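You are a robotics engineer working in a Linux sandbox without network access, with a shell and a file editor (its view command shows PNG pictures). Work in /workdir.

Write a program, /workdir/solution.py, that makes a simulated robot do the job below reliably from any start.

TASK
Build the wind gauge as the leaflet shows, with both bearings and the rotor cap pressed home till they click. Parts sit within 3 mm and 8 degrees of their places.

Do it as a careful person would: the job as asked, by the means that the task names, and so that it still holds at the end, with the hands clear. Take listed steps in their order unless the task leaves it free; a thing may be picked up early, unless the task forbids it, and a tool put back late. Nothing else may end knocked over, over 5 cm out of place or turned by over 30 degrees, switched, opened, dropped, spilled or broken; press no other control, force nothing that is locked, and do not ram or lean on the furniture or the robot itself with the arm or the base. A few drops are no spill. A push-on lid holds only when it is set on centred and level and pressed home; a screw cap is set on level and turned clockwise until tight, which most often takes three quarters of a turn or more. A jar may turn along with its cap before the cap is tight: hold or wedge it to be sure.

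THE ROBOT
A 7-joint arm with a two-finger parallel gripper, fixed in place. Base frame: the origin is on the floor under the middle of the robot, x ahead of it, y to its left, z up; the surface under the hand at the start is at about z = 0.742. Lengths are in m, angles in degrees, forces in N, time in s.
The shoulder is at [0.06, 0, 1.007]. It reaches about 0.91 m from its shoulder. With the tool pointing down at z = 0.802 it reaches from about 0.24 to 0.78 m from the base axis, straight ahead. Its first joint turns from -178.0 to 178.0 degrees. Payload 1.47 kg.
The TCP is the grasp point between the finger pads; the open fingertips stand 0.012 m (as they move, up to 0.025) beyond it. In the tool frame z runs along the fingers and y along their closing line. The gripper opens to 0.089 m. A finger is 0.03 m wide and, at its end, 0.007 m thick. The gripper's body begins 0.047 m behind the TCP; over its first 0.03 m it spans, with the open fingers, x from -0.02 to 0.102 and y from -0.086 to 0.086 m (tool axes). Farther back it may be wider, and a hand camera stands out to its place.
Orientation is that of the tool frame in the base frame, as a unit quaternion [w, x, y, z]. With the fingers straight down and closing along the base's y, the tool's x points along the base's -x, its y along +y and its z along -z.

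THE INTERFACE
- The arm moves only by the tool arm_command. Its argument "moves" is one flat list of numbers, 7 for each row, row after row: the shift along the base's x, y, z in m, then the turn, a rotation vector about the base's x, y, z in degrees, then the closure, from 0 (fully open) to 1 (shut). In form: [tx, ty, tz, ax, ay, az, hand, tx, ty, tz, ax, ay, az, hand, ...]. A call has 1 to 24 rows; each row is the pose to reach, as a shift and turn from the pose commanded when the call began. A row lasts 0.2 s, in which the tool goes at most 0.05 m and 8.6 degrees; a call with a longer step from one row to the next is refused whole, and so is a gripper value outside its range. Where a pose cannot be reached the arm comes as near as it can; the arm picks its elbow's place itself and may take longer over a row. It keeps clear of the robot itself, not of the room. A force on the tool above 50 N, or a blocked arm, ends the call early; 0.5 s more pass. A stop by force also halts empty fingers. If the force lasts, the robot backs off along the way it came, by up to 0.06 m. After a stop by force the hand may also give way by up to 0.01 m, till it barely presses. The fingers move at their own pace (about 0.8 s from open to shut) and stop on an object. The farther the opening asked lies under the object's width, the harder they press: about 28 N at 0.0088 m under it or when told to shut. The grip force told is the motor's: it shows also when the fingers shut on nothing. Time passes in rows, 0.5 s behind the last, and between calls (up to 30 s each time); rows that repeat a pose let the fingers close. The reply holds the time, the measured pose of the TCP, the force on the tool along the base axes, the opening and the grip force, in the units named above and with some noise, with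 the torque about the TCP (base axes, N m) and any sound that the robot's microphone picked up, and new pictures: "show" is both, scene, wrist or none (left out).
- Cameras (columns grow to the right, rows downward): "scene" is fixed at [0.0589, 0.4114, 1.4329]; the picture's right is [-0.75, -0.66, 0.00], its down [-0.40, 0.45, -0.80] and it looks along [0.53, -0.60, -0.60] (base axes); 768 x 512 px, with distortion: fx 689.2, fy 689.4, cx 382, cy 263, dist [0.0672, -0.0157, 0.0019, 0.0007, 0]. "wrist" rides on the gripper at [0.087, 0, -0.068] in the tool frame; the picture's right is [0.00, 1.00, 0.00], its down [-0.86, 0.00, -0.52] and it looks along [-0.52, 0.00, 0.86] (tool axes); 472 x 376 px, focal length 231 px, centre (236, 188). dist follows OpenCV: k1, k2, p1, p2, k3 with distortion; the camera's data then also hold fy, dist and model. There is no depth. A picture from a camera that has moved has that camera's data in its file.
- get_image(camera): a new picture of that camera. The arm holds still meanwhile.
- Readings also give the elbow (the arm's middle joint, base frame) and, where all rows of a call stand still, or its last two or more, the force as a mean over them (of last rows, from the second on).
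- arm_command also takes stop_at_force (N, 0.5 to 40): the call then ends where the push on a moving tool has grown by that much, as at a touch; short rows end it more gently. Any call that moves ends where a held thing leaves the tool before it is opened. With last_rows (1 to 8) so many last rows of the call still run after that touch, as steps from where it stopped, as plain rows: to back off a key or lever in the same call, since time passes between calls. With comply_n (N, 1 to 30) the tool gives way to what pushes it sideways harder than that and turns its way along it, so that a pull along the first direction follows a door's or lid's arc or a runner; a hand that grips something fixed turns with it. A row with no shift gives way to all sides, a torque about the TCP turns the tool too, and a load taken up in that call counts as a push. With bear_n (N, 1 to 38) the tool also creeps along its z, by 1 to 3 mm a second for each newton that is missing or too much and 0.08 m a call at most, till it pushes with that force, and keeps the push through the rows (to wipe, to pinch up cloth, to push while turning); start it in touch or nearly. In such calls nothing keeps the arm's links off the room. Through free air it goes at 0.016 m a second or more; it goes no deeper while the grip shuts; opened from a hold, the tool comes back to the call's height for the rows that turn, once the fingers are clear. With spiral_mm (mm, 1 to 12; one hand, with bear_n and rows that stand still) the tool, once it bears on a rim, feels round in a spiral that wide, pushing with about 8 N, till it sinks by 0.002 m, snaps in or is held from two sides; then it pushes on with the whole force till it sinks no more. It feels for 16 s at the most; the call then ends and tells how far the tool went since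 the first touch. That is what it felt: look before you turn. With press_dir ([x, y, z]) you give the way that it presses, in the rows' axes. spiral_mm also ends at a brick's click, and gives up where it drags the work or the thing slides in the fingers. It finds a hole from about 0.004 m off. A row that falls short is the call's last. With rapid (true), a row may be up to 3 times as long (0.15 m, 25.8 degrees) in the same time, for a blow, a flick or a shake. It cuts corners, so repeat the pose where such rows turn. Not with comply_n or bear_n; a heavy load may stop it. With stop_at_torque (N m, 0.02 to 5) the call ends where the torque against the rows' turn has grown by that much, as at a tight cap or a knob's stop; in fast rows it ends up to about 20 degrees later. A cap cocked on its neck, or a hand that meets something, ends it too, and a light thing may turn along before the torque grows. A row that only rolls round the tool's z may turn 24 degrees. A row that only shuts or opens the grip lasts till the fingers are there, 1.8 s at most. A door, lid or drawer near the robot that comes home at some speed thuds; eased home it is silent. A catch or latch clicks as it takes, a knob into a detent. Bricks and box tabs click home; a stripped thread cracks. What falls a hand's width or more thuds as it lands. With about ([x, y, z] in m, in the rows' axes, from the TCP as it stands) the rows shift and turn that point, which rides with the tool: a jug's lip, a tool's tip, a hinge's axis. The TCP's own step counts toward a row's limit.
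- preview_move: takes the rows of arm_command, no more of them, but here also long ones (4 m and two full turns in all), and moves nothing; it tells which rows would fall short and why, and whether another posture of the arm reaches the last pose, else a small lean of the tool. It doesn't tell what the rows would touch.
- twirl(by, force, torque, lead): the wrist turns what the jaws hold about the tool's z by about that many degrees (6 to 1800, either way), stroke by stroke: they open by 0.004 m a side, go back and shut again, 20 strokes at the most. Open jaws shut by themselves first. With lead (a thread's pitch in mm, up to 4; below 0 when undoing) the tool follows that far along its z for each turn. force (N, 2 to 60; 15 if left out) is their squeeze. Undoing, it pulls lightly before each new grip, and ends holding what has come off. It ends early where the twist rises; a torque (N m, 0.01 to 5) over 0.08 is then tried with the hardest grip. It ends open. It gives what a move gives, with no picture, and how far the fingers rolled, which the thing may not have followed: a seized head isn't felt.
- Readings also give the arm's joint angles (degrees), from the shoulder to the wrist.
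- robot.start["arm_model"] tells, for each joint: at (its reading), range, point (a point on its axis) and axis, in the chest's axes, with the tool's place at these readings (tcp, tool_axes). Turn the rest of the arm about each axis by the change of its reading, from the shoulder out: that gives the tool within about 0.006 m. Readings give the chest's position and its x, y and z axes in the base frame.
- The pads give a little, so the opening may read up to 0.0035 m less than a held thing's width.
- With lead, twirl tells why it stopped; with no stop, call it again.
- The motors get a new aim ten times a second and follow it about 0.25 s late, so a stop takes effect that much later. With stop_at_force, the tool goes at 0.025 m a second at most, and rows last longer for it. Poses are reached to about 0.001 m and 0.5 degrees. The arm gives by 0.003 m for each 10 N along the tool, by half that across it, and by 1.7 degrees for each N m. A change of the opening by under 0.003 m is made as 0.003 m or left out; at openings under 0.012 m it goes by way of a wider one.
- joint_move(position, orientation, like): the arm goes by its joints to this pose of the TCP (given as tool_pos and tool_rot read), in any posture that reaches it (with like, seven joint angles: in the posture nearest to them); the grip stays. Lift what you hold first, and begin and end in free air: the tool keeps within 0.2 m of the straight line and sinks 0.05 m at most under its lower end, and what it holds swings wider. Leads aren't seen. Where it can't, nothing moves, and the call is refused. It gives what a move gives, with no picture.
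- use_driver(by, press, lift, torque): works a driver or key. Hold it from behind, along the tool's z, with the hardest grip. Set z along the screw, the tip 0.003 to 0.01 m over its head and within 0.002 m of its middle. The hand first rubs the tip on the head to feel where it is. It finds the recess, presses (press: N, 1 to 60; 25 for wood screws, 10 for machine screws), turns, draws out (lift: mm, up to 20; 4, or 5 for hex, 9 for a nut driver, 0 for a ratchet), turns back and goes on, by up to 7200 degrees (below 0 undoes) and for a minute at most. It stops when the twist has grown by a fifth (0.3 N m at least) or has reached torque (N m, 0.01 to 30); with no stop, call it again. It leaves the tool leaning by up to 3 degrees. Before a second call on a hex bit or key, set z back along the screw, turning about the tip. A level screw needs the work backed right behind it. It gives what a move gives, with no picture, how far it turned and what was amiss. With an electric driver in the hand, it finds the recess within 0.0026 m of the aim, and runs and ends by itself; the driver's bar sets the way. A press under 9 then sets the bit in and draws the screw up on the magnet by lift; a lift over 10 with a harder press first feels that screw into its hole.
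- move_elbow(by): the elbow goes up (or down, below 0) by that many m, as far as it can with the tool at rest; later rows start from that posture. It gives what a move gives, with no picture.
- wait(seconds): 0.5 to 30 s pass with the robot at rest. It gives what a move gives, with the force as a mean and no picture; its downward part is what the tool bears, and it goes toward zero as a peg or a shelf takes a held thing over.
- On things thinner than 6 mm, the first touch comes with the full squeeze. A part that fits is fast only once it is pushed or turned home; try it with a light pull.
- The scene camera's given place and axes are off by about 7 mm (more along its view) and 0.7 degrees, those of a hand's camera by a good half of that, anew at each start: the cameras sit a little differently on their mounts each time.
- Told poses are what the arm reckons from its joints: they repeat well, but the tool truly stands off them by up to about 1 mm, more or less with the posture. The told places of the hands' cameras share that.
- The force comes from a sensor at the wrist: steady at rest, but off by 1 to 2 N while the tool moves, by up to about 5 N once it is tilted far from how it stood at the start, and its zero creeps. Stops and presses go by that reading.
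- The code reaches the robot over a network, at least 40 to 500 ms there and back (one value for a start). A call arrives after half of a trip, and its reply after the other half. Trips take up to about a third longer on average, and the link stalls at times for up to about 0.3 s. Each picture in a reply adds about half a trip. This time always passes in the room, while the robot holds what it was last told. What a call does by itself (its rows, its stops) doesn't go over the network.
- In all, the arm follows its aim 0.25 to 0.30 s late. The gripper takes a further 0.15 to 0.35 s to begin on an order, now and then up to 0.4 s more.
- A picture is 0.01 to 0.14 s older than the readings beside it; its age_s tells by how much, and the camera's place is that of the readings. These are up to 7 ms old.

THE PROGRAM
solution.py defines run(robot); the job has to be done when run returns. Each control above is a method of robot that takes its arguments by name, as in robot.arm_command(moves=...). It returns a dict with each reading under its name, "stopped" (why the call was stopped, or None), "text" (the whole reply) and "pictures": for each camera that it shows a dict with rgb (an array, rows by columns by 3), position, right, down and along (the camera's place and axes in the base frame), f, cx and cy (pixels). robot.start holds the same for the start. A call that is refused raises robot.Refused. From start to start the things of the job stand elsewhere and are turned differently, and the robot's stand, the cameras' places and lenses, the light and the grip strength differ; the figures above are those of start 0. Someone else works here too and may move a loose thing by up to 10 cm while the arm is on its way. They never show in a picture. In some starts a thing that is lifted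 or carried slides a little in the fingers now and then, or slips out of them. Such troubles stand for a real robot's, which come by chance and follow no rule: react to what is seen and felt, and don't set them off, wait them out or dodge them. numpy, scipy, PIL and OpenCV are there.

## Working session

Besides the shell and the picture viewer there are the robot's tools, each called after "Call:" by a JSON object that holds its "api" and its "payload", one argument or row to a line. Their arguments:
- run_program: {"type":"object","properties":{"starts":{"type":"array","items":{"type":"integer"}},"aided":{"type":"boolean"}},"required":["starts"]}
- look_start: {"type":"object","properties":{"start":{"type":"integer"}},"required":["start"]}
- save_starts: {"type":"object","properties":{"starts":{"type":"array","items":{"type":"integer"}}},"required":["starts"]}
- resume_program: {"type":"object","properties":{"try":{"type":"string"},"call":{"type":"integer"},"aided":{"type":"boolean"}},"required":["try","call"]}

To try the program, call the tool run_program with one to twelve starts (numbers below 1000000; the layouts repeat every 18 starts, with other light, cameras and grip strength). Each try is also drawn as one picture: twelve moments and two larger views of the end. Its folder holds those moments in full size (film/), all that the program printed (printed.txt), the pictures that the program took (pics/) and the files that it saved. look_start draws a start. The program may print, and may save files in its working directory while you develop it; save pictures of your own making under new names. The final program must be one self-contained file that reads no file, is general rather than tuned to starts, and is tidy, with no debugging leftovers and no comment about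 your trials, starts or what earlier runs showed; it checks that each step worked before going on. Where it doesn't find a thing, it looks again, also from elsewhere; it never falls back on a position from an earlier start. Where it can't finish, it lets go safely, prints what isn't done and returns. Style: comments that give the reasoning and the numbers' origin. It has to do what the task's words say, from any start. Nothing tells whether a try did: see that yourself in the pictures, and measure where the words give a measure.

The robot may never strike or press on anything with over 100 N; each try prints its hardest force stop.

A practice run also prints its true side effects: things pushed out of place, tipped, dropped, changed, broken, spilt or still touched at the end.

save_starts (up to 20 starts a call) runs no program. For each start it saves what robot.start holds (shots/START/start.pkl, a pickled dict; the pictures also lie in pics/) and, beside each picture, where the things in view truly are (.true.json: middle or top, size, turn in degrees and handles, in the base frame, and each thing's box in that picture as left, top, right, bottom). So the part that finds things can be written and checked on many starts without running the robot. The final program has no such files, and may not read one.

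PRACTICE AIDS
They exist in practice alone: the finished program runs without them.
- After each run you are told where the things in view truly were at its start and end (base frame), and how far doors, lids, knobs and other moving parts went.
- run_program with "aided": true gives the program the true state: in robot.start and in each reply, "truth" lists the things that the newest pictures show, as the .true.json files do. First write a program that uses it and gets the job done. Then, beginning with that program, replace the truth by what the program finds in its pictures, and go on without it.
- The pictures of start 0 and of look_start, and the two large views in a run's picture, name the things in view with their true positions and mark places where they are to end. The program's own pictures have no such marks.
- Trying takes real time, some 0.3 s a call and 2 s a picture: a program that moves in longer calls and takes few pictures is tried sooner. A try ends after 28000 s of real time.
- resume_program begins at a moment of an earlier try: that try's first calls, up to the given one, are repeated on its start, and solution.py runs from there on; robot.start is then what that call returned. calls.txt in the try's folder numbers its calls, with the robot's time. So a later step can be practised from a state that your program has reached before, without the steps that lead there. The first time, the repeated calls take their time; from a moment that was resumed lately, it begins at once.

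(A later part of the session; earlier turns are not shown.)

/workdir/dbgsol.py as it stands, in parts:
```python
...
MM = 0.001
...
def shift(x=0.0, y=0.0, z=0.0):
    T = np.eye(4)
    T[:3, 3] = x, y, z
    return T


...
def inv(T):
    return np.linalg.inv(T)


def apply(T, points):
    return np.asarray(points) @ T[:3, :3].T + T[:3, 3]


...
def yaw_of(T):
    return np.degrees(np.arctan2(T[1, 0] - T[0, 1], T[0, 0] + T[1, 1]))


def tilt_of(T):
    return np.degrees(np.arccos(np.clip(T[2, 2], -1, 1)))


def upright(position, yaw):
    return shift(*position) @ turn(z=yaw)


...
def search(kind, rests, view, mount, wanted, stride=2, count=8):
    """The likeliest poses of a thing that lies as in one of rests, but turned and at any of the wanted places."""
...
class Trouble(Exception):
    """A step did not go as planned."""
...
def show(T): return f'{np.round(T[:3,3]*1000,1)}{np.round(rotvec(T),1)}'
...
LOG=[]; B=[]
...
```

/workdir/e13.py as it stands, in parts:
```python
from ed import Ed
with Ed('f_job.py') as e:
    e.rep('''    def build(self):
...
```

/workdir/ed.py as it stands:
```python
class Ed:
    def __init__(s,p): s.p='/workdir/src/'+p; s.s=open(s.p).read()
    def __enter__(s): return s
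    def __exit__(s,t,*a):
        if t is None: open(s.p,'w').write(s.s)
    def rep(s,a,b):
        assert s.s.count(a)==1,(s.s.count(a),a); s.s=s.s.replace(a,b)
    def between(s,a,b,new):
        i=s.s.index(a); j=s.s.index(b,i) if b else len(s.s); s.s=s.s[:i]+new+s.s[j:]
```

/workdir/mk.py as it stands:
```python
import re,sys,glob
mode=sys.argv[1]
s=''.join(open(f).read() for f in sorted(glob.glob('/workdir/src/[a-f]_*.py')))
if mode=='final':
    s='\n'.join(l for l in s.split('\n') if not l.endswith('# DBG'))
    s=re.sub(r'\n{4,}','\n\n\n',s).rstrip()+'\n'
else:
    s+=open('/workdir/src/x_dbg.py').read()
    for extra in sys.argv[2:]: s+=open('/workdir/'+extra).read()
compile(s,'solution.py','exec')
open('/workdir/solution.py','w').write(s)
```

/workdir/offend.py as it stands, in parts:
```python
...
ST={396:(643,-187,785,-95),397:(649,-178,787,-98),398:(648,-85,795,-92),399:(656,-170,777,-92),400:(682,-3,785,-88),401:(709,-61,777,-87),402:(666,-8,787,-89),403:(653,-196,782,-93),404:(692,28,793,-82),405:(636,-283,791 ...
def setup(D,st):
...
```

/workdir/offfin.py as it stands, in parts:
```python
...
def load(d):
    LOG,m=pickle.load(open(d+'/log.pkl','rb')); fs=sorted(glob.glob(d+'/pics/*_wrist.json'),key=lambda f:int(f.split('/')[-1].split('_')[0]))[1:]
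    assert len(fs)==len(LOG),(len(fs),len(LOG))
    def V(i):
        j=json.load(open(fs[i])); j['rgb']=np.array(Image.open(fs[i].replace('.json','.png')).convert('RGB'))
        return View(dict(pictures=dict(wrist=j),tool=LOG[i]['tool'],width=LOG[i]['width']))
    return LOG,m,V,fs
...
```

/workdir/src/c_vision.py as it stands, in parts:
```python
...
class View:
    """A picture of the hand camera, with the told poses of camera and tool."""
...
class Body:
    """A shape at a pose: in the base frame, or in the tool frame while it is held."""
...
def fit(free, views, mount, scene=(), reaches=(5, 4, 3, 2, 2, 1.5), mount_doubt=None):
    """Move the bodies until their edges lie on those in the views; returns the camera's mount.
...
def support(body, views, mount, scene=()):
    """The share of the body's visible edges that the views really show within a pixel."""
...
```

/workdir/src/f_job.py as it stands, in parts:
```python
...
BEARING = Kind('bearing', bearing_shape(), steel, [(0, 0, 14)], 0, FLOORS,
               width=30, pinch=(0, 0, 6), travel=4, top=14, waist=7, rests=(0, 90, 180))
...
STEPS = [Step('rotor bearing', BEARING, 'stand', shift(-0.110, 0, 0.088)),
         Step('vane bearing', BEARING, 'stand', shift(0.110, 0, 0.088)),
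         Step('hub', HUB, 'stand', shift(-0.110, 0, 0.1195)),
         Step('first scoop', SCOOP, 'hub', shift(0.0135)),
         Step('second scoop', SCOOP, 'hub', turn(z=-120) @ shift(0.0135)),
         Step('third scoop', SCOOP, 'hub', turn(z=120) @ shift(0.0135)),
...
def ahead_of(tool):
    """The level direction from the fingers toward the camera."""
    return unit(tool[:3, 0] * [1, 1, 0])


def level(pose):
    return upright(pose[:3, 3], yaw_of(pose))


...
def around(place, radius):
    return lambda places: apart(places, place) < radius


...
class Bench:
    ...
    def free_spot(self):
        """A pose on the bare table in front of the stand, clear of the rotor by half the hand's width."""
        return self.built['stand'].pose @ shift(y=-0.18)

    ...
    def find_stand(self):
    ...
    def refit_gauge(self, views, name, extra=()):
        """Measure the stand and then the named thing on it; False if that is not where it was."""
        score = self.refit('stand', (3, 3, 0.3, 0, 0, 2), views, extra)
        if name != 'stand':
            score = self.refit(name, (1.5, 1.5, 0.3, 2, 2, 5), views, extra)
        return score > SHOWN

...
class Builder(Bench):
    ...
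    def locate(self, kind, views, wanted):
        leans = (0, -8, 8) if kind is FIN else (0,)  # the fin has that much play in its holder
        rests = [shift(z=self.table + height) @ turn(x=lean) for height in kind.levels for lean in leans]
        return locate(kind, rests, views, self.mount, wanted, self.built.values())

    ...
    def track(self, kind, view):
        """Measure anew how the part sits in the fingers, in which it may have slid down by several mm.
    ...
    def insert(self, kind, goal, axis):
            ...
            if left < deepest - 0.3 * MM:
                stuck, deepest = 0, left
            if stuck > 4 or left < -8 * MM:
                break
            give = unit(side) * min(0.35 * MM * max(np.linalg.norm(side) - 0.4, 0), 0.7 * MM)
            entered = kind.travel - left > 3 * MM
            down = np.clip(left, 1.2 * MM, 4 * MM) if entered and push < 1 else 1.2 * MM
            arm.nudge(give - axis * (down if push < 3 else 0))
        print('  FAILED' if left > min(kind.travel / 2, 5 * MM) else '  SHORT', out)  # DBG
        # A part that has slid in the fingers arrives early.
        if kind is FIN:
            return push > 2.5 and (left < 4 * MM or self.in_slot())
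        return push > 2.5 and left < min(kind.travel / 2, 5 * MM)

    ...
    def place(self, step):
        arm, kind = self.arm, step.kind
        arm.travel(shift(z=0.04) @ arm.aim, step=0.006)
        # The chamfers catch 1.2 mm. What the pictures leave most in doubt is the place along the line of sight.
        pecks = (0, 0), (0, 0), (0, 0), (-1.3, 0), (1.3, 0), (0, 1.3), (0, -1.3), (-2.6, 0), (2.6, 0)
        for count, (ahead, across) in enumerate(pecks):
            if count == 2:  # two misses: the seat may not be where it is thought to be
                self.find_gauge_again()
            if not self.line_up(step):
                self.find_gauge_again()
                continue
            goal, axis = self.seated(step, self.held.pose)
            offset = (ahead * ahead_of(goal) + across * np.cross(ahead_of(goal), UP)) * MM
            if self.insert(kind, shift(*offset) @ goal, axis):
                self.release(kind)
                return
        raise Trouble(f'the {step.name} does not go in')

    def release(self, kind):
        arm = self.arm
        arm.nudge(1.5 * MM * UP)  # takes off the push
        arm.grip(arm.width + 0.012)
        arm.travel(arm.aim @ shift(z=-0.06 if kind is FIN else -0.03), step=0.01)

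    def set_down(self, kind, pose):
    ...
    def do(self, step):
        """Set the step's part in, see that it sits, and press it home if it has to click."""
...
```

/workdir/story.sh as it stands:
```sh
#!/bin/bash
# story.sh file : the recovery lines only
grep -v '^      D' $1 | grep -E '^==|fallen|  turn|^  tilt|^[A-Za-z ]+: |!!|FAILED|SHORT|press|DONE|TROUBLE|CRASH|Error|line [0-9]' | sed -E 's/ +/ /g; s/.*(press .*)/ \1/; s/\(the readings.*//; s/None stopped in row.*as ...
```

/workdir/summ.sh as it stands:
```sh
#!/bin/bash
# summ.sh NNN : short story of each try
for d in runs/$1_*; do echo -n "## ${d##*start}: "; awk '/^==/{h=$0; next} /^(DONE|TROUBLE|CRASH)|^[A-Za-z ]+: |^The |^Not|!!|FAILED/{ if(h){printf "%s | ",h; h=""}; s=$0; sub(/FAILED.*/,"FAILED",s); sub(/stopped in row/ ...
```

```bash
cd /workdir && sed -n '/^class Body/,/^def visible/p;/^def fit(/,$p' src/c_vision.py; cat > off405.py <<'EOF'
import offend
from offend import *
LOGP,_=pickle.load(open('runs/063_start405/log.pkl','rb'))
j=json.load(open('runs/063_start405/pics/005_wrist.json')); j['rgb']=np.zeros((376,472,3),np.uint8)+9
offend.lens=inv(LOGP[0]['tool'])@View(dict(pictures=dict(wrist=j),tool=np.eye(4),width=.08)).camera
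b,ns,V=setup('runs/060_start405/pics/',ST[405]); b.places={}
views=[V(50),V(53)]
part=b.locate(BEARING,views,around(np.array([.469,-.577,.75]),0.03))[0][1]
doubt=np.r_[1.5,1.5,1.5,0,0,0]; sideways=doubt*(1,1,.07,1,1,1)
for n in (58,62):
    views.append(V(n,0.048)); fit([(part,sideways)],views[-1:],b.mount); fit([(part,doubt)],views,b.mount); fit([(part,sideways)],views[-1:],b.mount,reaches=(3,2,2,1.5))
held=inv(views[-1].tool)@level(part.pose); print('held',show(held)); held[0,3]=0
b.gripped=shift(y=-held[1,3])@held; b.held=Body(BEARING.shape,b.gripped,held=True); LOG.append({})
for n in (74,76,97,99,126,128,149,151,162,164,184,186,202,204,215,217,233,236):
    v=V(n,0.0295)
    with contextlib.redirect_stdout(io.StringIO()):
        b.refit_gauge([v],'stand',[b.held]); b.track(BEARING,v)
        f=Body(BEARING.shape,b.held.pose,held=True)
        for _ in range(3): fit([(f,(3,.5,3,.5,10,0))],[v],b.mount,b.built.values())
    seat=b.built['stand'].pose@STEPS[0].seat
    print(n,'track',show(inv(b.gripped)@b.held.pose),round(support(b.held,[v],b.mount),2),'free',show(inv(b.gripped)@f.pose),round(support(f,[v],b.mount),2),'vs seat',(apply(inv(seat)@v.tool@f.pose,[0,0,0])/MM).round(1),round(tilt_of(v.tool@f.pose),1))
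EOF
python3 off405.py
```

```text
class Body:
    """A shape at a pose: in the base frame, or in the tool frame while it is held."""

    def __init__(self, shape, pose, held=False):
        self.shape, self.pose, self.held = shape, pose, held

    def pose_in(self, view):
        return view.tool @ self.pose if self.held else self.pose

    def pivot(self):
        """The frame in which it may shift and turn: its own, or while held one at the pads' ends with z downward."""
        if not self.held:
            return np.eye(4)
        return inv(self.pose) @ shift(z=0.019) @ turn(y=-np.degrees(np.arcsin(self.pose[0, 2])))

    def middle(self):
        return apply(self.pose, (self.shape.points.min(axis=0) + self.shape.points.max(axis=0)) / 2)


def visible_edges(body, view, mount, others=()):
def fit(free, views, mount, scene=(), reaches=(5, 4, 3, 2, 2, 1.5), mount_doubt=None):
    """Move the bodies until their edges lie on those in the views; returns the camera's mount.

    free holds pairs of a body and the doubt about its present pose: mm along and degrees about the
    axes of its pivot. With mount_doubt the camera's place on the hand is fitted too.
    """
    bodies = [body for body, _ in free]
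    doubts = [doubt for _, doubt in free] + [mount_doubt or (0,) * 6]
    scale = np.tile([MM] * 3 + [np.pi / 180] * 3, len(doubts))
    prior = 1 / (np.maximum(np.concatenate(doubts), 1e-4) * scale) ** 2
    moved = np.zeros(len(prior))
    for reach in reaches:
        normal, pull = np.diag(prior), -prior * moved
        for view in views:
            for k, body in enumerate(bodies):
                _, points, pixels, normals = visible_edges(body, view, mount, [*bodies, *scene])
                if len(points) < 8:
                    continue
                offsets, weights = view.edge_offsets(pixels, normals, reach)
                weights /= (1 + (offsets / max(0.5, reach / 2.5)) ** 2) ** 2
                points = apply(inv(body.pivot()), points)
                to_camera = inv(view.camera @ mount) @ body.pose_in(view) @ body.pivot()
                ahead = apply(to_camera, points)
                by_camera = np.c_[normals, -(normals * ahead[:, :2]).sum(axis=1) / ahead[:, 2]]
                by_camera *= view.f / ahead[:, 2:]
                by_body = by_camera @ to_camera[:3, :3]
                J = np.zeros((len(points), len(prior)))
                J[:, 6 * k:6 * k + 6] = np.c_[by_body, np.cross(points, by_body)]
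                J[:, -6:] = -np.c_[by_camera, np.cross(ahead, by_camera)]
                normal += J.T @ (J * weights[:, None])
                pull += J.T @ (weights * offsets)
        step = np.linalg.solve(normal, pull)
        moved += step
        steps = [shift(*s[:3]) @ turn(*np.degrees(s[3:])) for s in step.reshape(-1, 6)]
        for body, change in zip(bodies, steps):
            body.pose = body.pose @ body.pivot() @ change @ inv(body.pivot())
        mount = mount @ steps[-1]
    return mount


def support(body, views, mount, scene=()):
    """The share of the body's visible edges that the views really show within a pixel."""
    found = []
    for view in views:
        _, _, pixels, normals = visible_edges(body, view, mount, scene)
        if len(pixels):
            offsets, clear = view.edge_offsets(pixels, normals, 2.5)
            found.extend((np.abs(offsets) < 0.8) * np.minimum(2 * clear, 1))
    return float(np.mean(found)) if len(found) >= 20 else 0.0




def fit_best(body, starts, doubt, views, mount, scene):
    """Fit from several poses, since a fit finds only nearby edges. A mm from its present pose costs 0.01 support."""
    trials = [Body(body.shape, pose, body.held) for pose in starts]
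    scores = []
    for trial in trials:
        fit([(trial, doubt)], views, mount, scene, reaches=(3, 3, 2, 2, 1.5, 1.5))
        scores.append(support(trial, views, mount, scene) - 0.01 * np.linalg.norm(trial.middle() - body.middle()) / MM)
    best = trials[np.argmax(scores)]  # DBG
    print('   best', ((best.middle() - body.middle()) * 1000).round(1), rotvec(best.pose @ inv(body.pose)).round(1), round(max(scores), 2), end='')  # DBG
    body.pose = trials[np.argmax(scores)].pose
mount [-1.2  3.2 -8.9][-0.1 -0.  -0. ] stand [ 637.2 -282.7  743.8][  0.    0.  -99.1] [0.87 0.78 0.96 0.6  0.8  0.63 0.71]

held [ 0.6  0.5 31.2][-169.3   60.9    0.4]Traceback (most recent call last):
  File "/workdir/off405.py", line 17, in <module>
    b.refit_gauge([v],'stand',[b.held]); b.track(BEARING,v)
                                         ~~~~~~~^^^^^^^^^^^
  File "/workdir/dbgsol.py", line 1390, in track
    inhand(self, kind, self.held, view, 'over')  # DBG
    ~~~~~~^^^^^^^^^^^^^^^^^^^^^^^^^^^^^^^^^^^^^
  File "/workdir/dbgsol.py", line 1909, in inhand
    truth(b.arm,kind.name,b.arm.tool@part.pose)
                          ^^^^^^^^^^
AttributeError: 'A' object has no attribute 'tool'
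```

```bash
cd /workdir && sed -i 's/b.places={}$/b.places={}; b.arm.tool=np.eye(4)/' off405.py && python3 off405.py
```

```text
mount [-1.2  3.2 -8.9][-0.1 -0.  -0. ] stand [ 637.2 -282.7  743.8][  0.    0.  -99.1] [0.87 0.78 0.96 0.6  0.8  0.63 0.71]

held [ 0.6  0.5 31.2][-169.3   60.9    0.4]
74 track [ 0.1 -0.  -0.7][-0.1 -0.4  0. ] 0.99 free [ 0.5 -0.3 -0.2][-0.1 -0.9  0. ] 0.99 vs seat [-0.2  0.2 24. ] 1.0
76 track [ 0.1 -0.  -0.7][-0.1 -0.5  0. ] 0.97 free [ 0.9 -0.6  0.2][-0.3 -1.1  0. ] 0.97 vs seat [ 0.2  1.3 11.4] 0.6
97 track [ 0.8 -0.5 -0.9][-2.3 -3.1  0. ] 0.6 free [ 1.9 -1.2 -0. ][-4.8 -7.3  0.1] 0.99 vs seat [ 0.4  1.5 23.4] 7.8
99 track [ 1.4 -1.  -0.4][-4.6 -6.5  0.1] 0.98 free [ 2.3 -1.5  0.4][-4.9 -7.6  0.1] 0.98 vs seat [-0.   0.8 10.4] 2.3
126 track [ 1.9 -1.4 -0.2][-6.2 -8.7  0.1] 0.98 free [ 1.9 -1.2 -0.4][-6.1 -9.1  0.1] 0.98 vs seat [-0.4  1.5 26.1] 2.2
128 track [ 2.  -1.4 -0.2][-6.3 -9.   0.1] 0.99 free [ 2.6 -1.8  0.5][-6.4 -9.4  0.1] 0.99 vs seat [-0.4  1.6 12.2] 0.5
149 track [ 2.3 -1.6 -0.1][ -7.3 -10.3   0.1] 0.98 free [ 2.3 -1.6 -0.2][ -7.3 -10.4   0.1] 0.98 vs seat [ 0.2  0.6 24. ] 1.5
151 track [ 2.3 -1.6 -0.1][ -7.4 -10.4   0.1] 0.97 free [ 3.  -2.1  0.7][ -7.7 -10.8   0.1] 0.97 vs seat [-0.1  0.4 10.4] 0.3
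162 track [ 2.2 -1.5 -0.1][-6.9 -9.9  0.1] 0.98 free [ 2.1 -1.4 -0.2][-6.7 -9.8  0.1] 0.98 vs seat [-0.2 -0.8 23.9] 1.2
164 track [ 2.2 -1.5 -0.1][-6.9 -9.9  0.1] 0.97 free [ 2.9 -2.   0.7][ -7.1 -10.4   0.1] 0.98 vs seat [-0.4  0.5 10.3] 0.2
184 track [ 2.4 -1.7 -0. ][ -7.6 -10.8   0.2] 0.98 free [ 2.4 -1.7 -0. ][ -7.6 -11.    0.2] 0.98 vs seat [-0.3 -0.2 23.5] 0.9
186 track [ 2.4 -1.7 -0. ][ -7.6 -10.9   0.2] 0.96 free [ 3.1 -2.2  0.8][ -7.9 -11.3   0.2] 0.95 vs seat [ 0.2  0.8 10.1] 0.4
202 track [ 2.3 -1.6 -0.1][ -7.2 -10.3   0.1] 0.98 free [ 2.2 -1.5 -0.1][ -7.1 -10.2   0.1] 0.98 vs seat [-0.2 -1.3 23.6] 1.2
204 track [ 2.3 -1.6 -0.1][ -7.2 -10.3   0.1] 0.97 free [ 3.  -2.1  0.8][ -7.5 -10.7   0.1] 0.97 vs seat [-0.3  0.7 10.7] 0.1
215 track [ 2.2 -1.5 -0. ][ -6.9 -10.    0.1] 0.97 free [ 2.2 -1.5 -0.1][ -6.9 -10.    0.1] 0.97 vs seat [-0.9 -1.1 23.4] 0.9
217 track [ 2.3 -1.5 -0.1][ -7.  -10.1   0.1] 0.98 free [ 3.  -2.1  0.8][ -7.3 -10.5   0.1] 0.98 vs seat [-0.3  1.  10.3] 0.5
233 track [ 2.2 -1.5 -0. ][-6.8 -9.9  0.1] 0.98 free [ 2.1 -1.4 -0.1][-6.8 -9.8  0.1] 0.98 vs seat [-0.4 -0.8 23.6] 0.4
236 track [ 2.2 -1.5 -0. ][-6.8 -9.9  0.1] 0.99 free [ 3.  -2.1  0.9][ -7.2 -10.3   0.1] 0.99 vs seat [-0.1  1.2 10. ] 0.2
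```

```bash
cd /workdir && cat > e14.py <<'EOF'
from ed import Ed
with Ed('f_job.py') as e:
    e.rep('''                self.release(kind)
                return
        raise Trouble(f'the {step.name} does not go in')
''','''                self.release(kind)
                return
            if kind.top and count > 0 and tilt_of(inv(self.gripped) @ self.held.pose) > 7:
                break  # tipped so far in the fingers, it has a pad's corner 2 mm lower, in the way of the seat's rim
        if kind.top:  # bearings and cap stand by themselves, so they can be gripped afresh in the open
            self.set_down(kind, upright(self.free_spot()[:3, 3], yaw_of(arm.aim @ self.held.pose)))
        raise Trouble(f'the {step.name} does not go in')
''')
EOF
PYTHONPATH=. python3 e14.py && cat > miss1.py <<'EOF'

_ins=Builder.insert; _place=Builder.place; ON=[False]; SEENP=set()
def ins(self,kind,goal,axis):
    import sys
    if ON[0] and sys._getframe(1).f_code.co_name=='place': goal=shift(*0.005*ahead_of(goal)*(1 if kind is BEARING else -1))@goal
    return _ins(self,kind,goal,axis)
def place1(self,step):
    ON[0]=bool(step.kind.top) and step.name not in SEENP; SEENP.add(step.name)
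    return _place(self,step)
Builder.insert=ins; Builder.place=place1
STEPS[:]=[STEPS[0],STEPS[2],STEPS[6]]
def build(self):
    self.find_stand()
    for step in STEPS:
        print('==',step.name,self.arm.reply['clock']); self.do(step); self.done.append(step)
Builder.build=build
EOF
python3 mk.py debug miss1.py
```

```text
(no output)
```

Call:
{"api": "run_program", "payload": {
  "starts": [405,401],
  "aided": true
}}

```text
start 405: the program ran to its end; ended at 916 s after 588 calls; force stops 0; side effects: none; picture: runs/064_start405/film.png
truly, at the start (base frame, m): wind gauge arm middle [0.636, -0.283, 0.791], turned -99.0 degrees; rotor hub middle [0.721, 0.078, 0.784], turned -99.0 degrees; wind scoop middle [0.738, -0.017, 0.77], turned -99.0 degrees; wind scoop middle [0.664, -0.005, 0.77], turned -99.0 degrees; wind scoop middle [0.59, 0.007, 0.77], turned -99.0 degrees; wind vane middle [0.618, -0.568, 0.777], turned -101.0 degrees; tail fin middle [0.548, -0.537, 0.785], turned -101.0 degrees; sealed bearing middle [0.484, -0.504, 0.756], turned -101.0 degrees; sealed bearing middle [0.469, -0.577, 0.756], turned -101.0 degrees; rotor cap middle [0.622, 0.094, 0.757], turned -99.0 degrees; rotor parts tray middle [0.66, 0.017, 0.762], turned -99.0 degrees
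truly, at the end (base frame, m): wind gauge arm middle [0.636, -0.283, 0.791], turned -99.0 degrees; rotor hub middle [0.653, -0.174, 0.851], turned -99.0 degrees; wind scoop middle [0.738, -0.018, 0.77], turned -99.0 degrees; wind scoop middle [0.664, -0.005, 0.77], turned -99.0 degrees; wind scoop middle [0.59, 0.007, 0.77], turned -99.0 degrees; wind vane middle [0.618, -0.568, 0.777], turned -101.0 degrees; tail fin middle [0.548, -0.537, 0.785], turned -101.0 degrees; sealed bearing middle [0.484, -0.504, 0.756], turned -101.0 degrees; rotor cap middle [0.653, -0.174, 0.882], turned -168.0 degrees
                                                                                                                                                                                                                                                                                                                                                                                                                                                                                                                                                                                                                                                                                                                                                                                                                                                                                                                                                                                                                                                                                                                                                                                                                                                                                                                                                                                                                                                                                                                                                                                                                                                                                                                                                                                                                                                            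                                                                                                                                                                                                                                                                                                                                                                                                                                                                                                                                                                                                                                                                                                                                      .

start 401: the program ran to its end; ended at 895 s after 483 calls; force stops 0; side effects: none; picture: runs/064_start401/film.png
truly, at the start (base frame, m): wind gauge arm middle [0.709, -0.061, 0.777], turned -87.0 degrees; rotor hub middle [0.714, 0.31, 0.771], turned -87.0 degrees; wind scoop middle [0.751, 0.221, 0.756], turned -87.0 degrees; wind scoop middle [0.676, 0.217, 0.756], turned -87.0 degrees; wind scoop middle [0.601, 0.213, 0.756], turned -87.0 degrees; wind vane middle [0.746, -0.347, 0.763], turned -93.0 degrees; tail fin middle [0.673, -0.326, 0.771], turned -93.0 degrees; sealed bearing middle [0.604, -0.302, 0.742], turned -93.0 degrees; sealed bearing middle [0.6, -0.377, 0.742], turned -93.0 degrees; rotor cap middle [0.614, 0.304, 0.743], turned -87.0 degrees
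truly, at the end (base frame, m): wind gauge arm middle [0.709, -0.061, 0.777], turned -87.0 degrees; rotor hub middle [0.703, 0.049, 0.838], turned -87.0 degrees; wind scoop middle [0.751, 0.221, 0.756], turned -87.0 degrees; wind scoop middle [0.676, 0.217, 0.756], turned -87.0 degrees; wind scoop middle [0.601, 0.213, 0.756], turned -87.0 degrees; wind vane middle [0.746, -0.347, 0.763], turned -93.0 degrees; tail fin middle [0.672, -0.326, 0.771], turned -93.0 degrees; sealed bearing middle [0.604, -0.302, 0.742], turned -93.0 degrees; rotor cap middle [0.703, 0.049, 0.869], turned -158.0 degrees
                                                                                                                                                                                                                                                                                                                                                                                                                                                                                                                                                                                                                                                                                                                                                                                                                                                                                                                                                                                                                                                                                                                                                                                                                                                                                                                                                                                                                                                                                                                                                                                                                                                                                                                                                                                                                                                               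                                                                                                                                                                                                                                                                                                                                                                                                                                                                                                                                                                                                                                                                                                                                   .
```

```bash
cd /workdir && python3 mk.py final; ./summ.sh 064; for d in runs/064_*; do ./story.sh $d/printed.txt 120 | cut -c1-900; done
```

```text
## 401: == rotor bearing 77.5 |  FAILED |  FAILED |  FAILED | == cap 383.3 |  FAILED |  FAILED |  FAILED |  FAILED |  FAILED |  FAILED |  FAILED |  FAILED |  FAILED | cap: the cap does not go in. | DONE 894.6 | 
## 405: == rotor bearing 69.4 |  FAILED |  FAILED |  FAILED |  FAILED |  FAILED | rotor bearing: the rotor bearing does not go in. | == hub 395.2 |  FAILED | == cap 504.7 |  FAILED |  FAILED |  FAILED |  FAILED |  FAILED |  FAILED |  FAILED |  FAILED |  FAILED |  FAILED | cap: the cap does not go in. | DONE 915.5 | 
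== rotor bearing 77.5| FAILED [-0.6 0.4 4.7]F[0.1 0.6 4. ]| FAILED [ 0.3 -0.8 4.8]F[-0.8 0. 4.3]| FAILED [-0.3 -0.3 4.5]F[-0.4 0.1 4.5]| press [-1. 0. 22.] ['snap'] [-0.4 -0.1 -2.8]
== hub 278.5
== cap 383.3| FAILED [0.6 0.4 7.4]F[-0.5 -0.1 4.2]| FAILED [ 0.1 -0.1 7. ]F[ 0.2 -0.1 4.7]| FAILED [-0.2 0.2 7. ]F[-0.4 -0.2 3.6]| FAILED [ 0.6 -0.1 7.2]F[-0.5 -0. 4.3]| FAILED [0.7 0. 7.1]F[-0.2 0.1 3.5]| FAILED [ 0.3 -0.1 7.2]F[-0.5 -0. 3.6]| FAILED [ 0.2 -0.6 6.9]F[-0.3 0.1 3.5]| FAILED [0.1 0.2 7.1]F[-0.2 0. 3.8]| FAILED [0.3 0. 7.1]F[-0.4 0. 5. ]|cap: the cap does not go in.| stand 0.7 4 [-0.1 0.3] f0.98, 0.16 f0.98, 0.0 T tilt 0 err [-0.1 -1.2 0.5]| tilt 0 [ 0. -0.18 0.007]| press [-2. -1. 20.] ['snap'] [-0.9 0.6 -4.1]|DONE 894.6|
== rotor bearing 69.4| FAILED [-0. 0.3 5.1]F[-0.8 0.2 4.1]| FAILED [-1.5 0.8 4. ]F[-0.2 -0.4 3.8]| FAILED [ 0.3 -0.2 4.8]F[-0.2 0.2 3.6]| FAILED [-0.3 0.1 4.5]F[-0.5 0.4 4.1]| FAILED [-0.4 0.4 5.1]F[-0. -0.2 3.8]|rotor bearing: the rotor bearing does not go in.| stand 0.43 4 [ 1. -0.] f0.85, 0.25 f0.85, 0.07 T tilt 0 err [ 0.4 0.8 -1. ]| tilt 0 [-0.002 -0.183 0.008]| press [-0. -0. 20.] ['snap'] [ 0.4 -0.7 -1.6]
== hub 395.2| FAILED [ 0.4 0.1 26.6]F[ 0.2 -0.5 3.1]| SHORT [0.9 0.1 1.9]F[-0.5 0.2 3.8]
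== cap 504.7| FAILED [ 0. -0.2 8.9]F[-0. 0.1 3.5]| FAILED [ 0.5 -0.4 8.8]F[-0.1 0.2 3.5]| FAILED [ 0.6 -0.1 8.9]F[-0.1 0. 3.5]| FAILED [ 0.2 -0.3 8.9]F[-0.3 -0. 3.7]| FAILED [0.5 0.5 9.4]F[-0.2 0. 3.6]| FAILED [ 0.3 -0.2 8.8]F[-0.3 0.1 3.5]| FAILED [ 0.3 -0.3 8.9]F[-0.2 0.1 3.6]| FAILED [ 0.4 -0.1 8.6]F[-0.6 -0.2 3.2]| FAILED [-0.2 -0.6 8.7]F[-0.3 0.2 3.7]| FAILED [0.2 0. 3.4]F[-0.2 -0.4 3.9]|cap: the cap does not go in.| stand 0.71 4 [0.5 0.4] f0.95, 0.23 f0.95, 0.08 T tilt 0 err [ 0.9 1. -1.3]| tilt 1 [-0.001 -0.182 0.007]| press [-1. -0. 12.] ['snap'] [-0.8 0.7 -1.8]|DONE 915.5|
```

```bash
cd /workdir && python3 - <<'EOF'
import glob,re,collections,numpy as np
R=collections.defaultdict(list)
for f in sorted(glob.glob('runs/0[3-6]*/printed.txt')):
    k=None
    for l in open(f):
        if l.startswith('=='): k=l.split()[-2]
        m=re.search(r'  (in|SHORT|FAILED) .*\[([^]]*)\]F\[[^]]*\]\s*$',l)
        if m and k in('bearing','cap'): R[k,m[1]].append((float(m[2].split()[2]),f[5:8]+'_'+f.split('start')[1].split('/')[0]))
for key,v in sorted(R.items()):
    a=np.array([x for x,_ in v]); print(key,len(a),np.percentile(a,[0,5,25,50,75,95,100]).round(1), sorted(x for x in v if not x[1].startswith('064'))[:14] if key[1]!='in' else '')
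EOF
```

```text
('bearing', 'FAILED') 11 [3.  3.5 4.3 4.6 4.8 5.1 5.1] [(3.0, '059_384'), (4.1, '055_373'), (4.6, '048_338')]
('bearing', 'SHORT') 4 [1.5 1.5 1.5 1.6 1.6 1.6 1.6] [(1.5, '055_381'), (1.5, '058_381'), (1.6, '057_388'), (1.6, '059_381')]
('bearing', 'in') 145 [-0.5 -0.1  0.2  0.6  0.9  1.2  1.5] 
('cap', 'FAILED') 19 [3.4 6.6 7.1 7.4 8.9 9.  9.4] []
('cap', 'SHORT') 1 [1.8 1.8 1.8 1.8 1.8 1.8 1.8] [(1.8, '055_376')]
('cap', 'in') 26 [-0.4 -0.2  0.2  0.5  0.8  1.   1.1] 
```

```bash
cd /workdir && cat > e15.py <<'EOF'
from ed import Ed
with Ed('f_job.py') as e:
    e.rep("        return push > 2.5 and left < min(kind.travel / 2, 5 * MM)","        return push > 2.5 and left < min(0.6 * kind.travel, 5 * MM)")
    e.rep("if left > min(kind.travel / 2, 5 * MM) else","if left > min(0.6 * kind.travel, 5 * MM) else")
    e.rep("        # A part that has slid in the fingers arrives early.\n","        # Heights are known to 2 mm, and a part that has slid in the fingers arrives early.\n")
EOF
PYTHONPATH=. python3 e15.py && python3 mk.py final && cp solution.py final_v9.py && cp -r src src_old13; grep -c 'DBG\|SIMULATED\|truth\|pickle' solution.py; awk 'length>120' solution.py; wc -l solution.py; python3 -m pyflakes solution.py 2>&1 | head; sed -n 1,30p solution.py; sed -n '/def touch_nose/,/def withdraw/p' solution.py
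```

```text
0
1894 solution.py
python3.13: No module named pyflakes
"""Builds the wind gauge in the leaflet's order: both bearings, hub, three scoops, cap, vane and fin.

Everything is found with the hand camera, by fitting edge models of the kit's parts to its pictures.
The stand serves to calibrate that camera and gives the table's height. Each part is measured again in
the fingers, together with its seat, then felt into the seat and looked at afterwards. Bearings and cap
are pressed until the microphone hears them click. A fallen part other than a scoop is sought, brought
upright and set in anew. At the end rotor and vane are checked, and turned into line if they have spun.
"""
from contextlib import suppress
from itertools import product

import cv2
import numpy as np
from scipy.ndimage import map_coordinates
from scipy.spatial import ConvexHull, cKDTree
from scipy.spatial.transform import Rotation

MM = 0.001
UP = np.array([0.0, 0.0, 1.0])
SHOULDER = np.array([0.06, 0.0, 1.007])


# ---------------------------------------------------------------- poses (4 x 4 matrices)

def shift(x=0.0, y=0.0, z=0.0):
    T = np.eye(4)
    T[:3, 3] = x, y, z
    return T


    def touch_nose(self):
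        """Push the vane's nose down with the shut fingertips until its shaft bears on the other side of the bore."""
        arm, vane = self.arm, self.built['vane'].pose
        nose = apply(vane, [-0.050, 0, 0.0185])
        start = tool_pose(nose + (finger_tip(0) + 3 * MM) * UP, yaw_of(vane) + 90)
        arm.grip(0)
        self.go_over(shift(z=0.03) @ start)
        arm.travel(start, stop_at_force=6)
        arm.rest(3)
        free = arm.force
        for _ in range(10):  # the gap, and up to 5 mm of play
            if (arm.force - free)[2] < 1:
                arm.nudge(-MM * UP)
        arm.travel(start, step=0.003)
        self.let_go(VANE)

    def level_vane(self):
        """Turn the vane into line and take out its sag; returns the last views of it.

        Pushing the fin in leaves the vane tail-down by all its bearing's play. That is 2.5 degrees, or 3.5 mm at the
        fin. Tipped the other way, it settles back to about 1 degree.
        """
        step = STEP_NAMED['vane']
        views = self.true_up(step, step)
        for allowed in (0.8, 1.5, 2):
            if -np.degrees(self.built['vane'].pose[2, 0]) > allowed:
                self.touch_nose()
                views = self.true_up(step, step)
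        return views

    def check(self, parent, views):
        """Strike from what is done any part that no longer sits on the parent."""
        for step in STEPS:
            if step.parent == parent and not self.sits(step, views) and not self.inspect(step):
                self.done.remove(step)

    def build(self):
        self.find_stand()
        for step in STEPS:
            self.do(step)
            self.done.append(step)
        self.check('hub', self.true_up(STEP_NAMED['hub'], STEP_NAMED['cap']))
        self.check('vane', self.level_vane())

    def withdraw(self):
```

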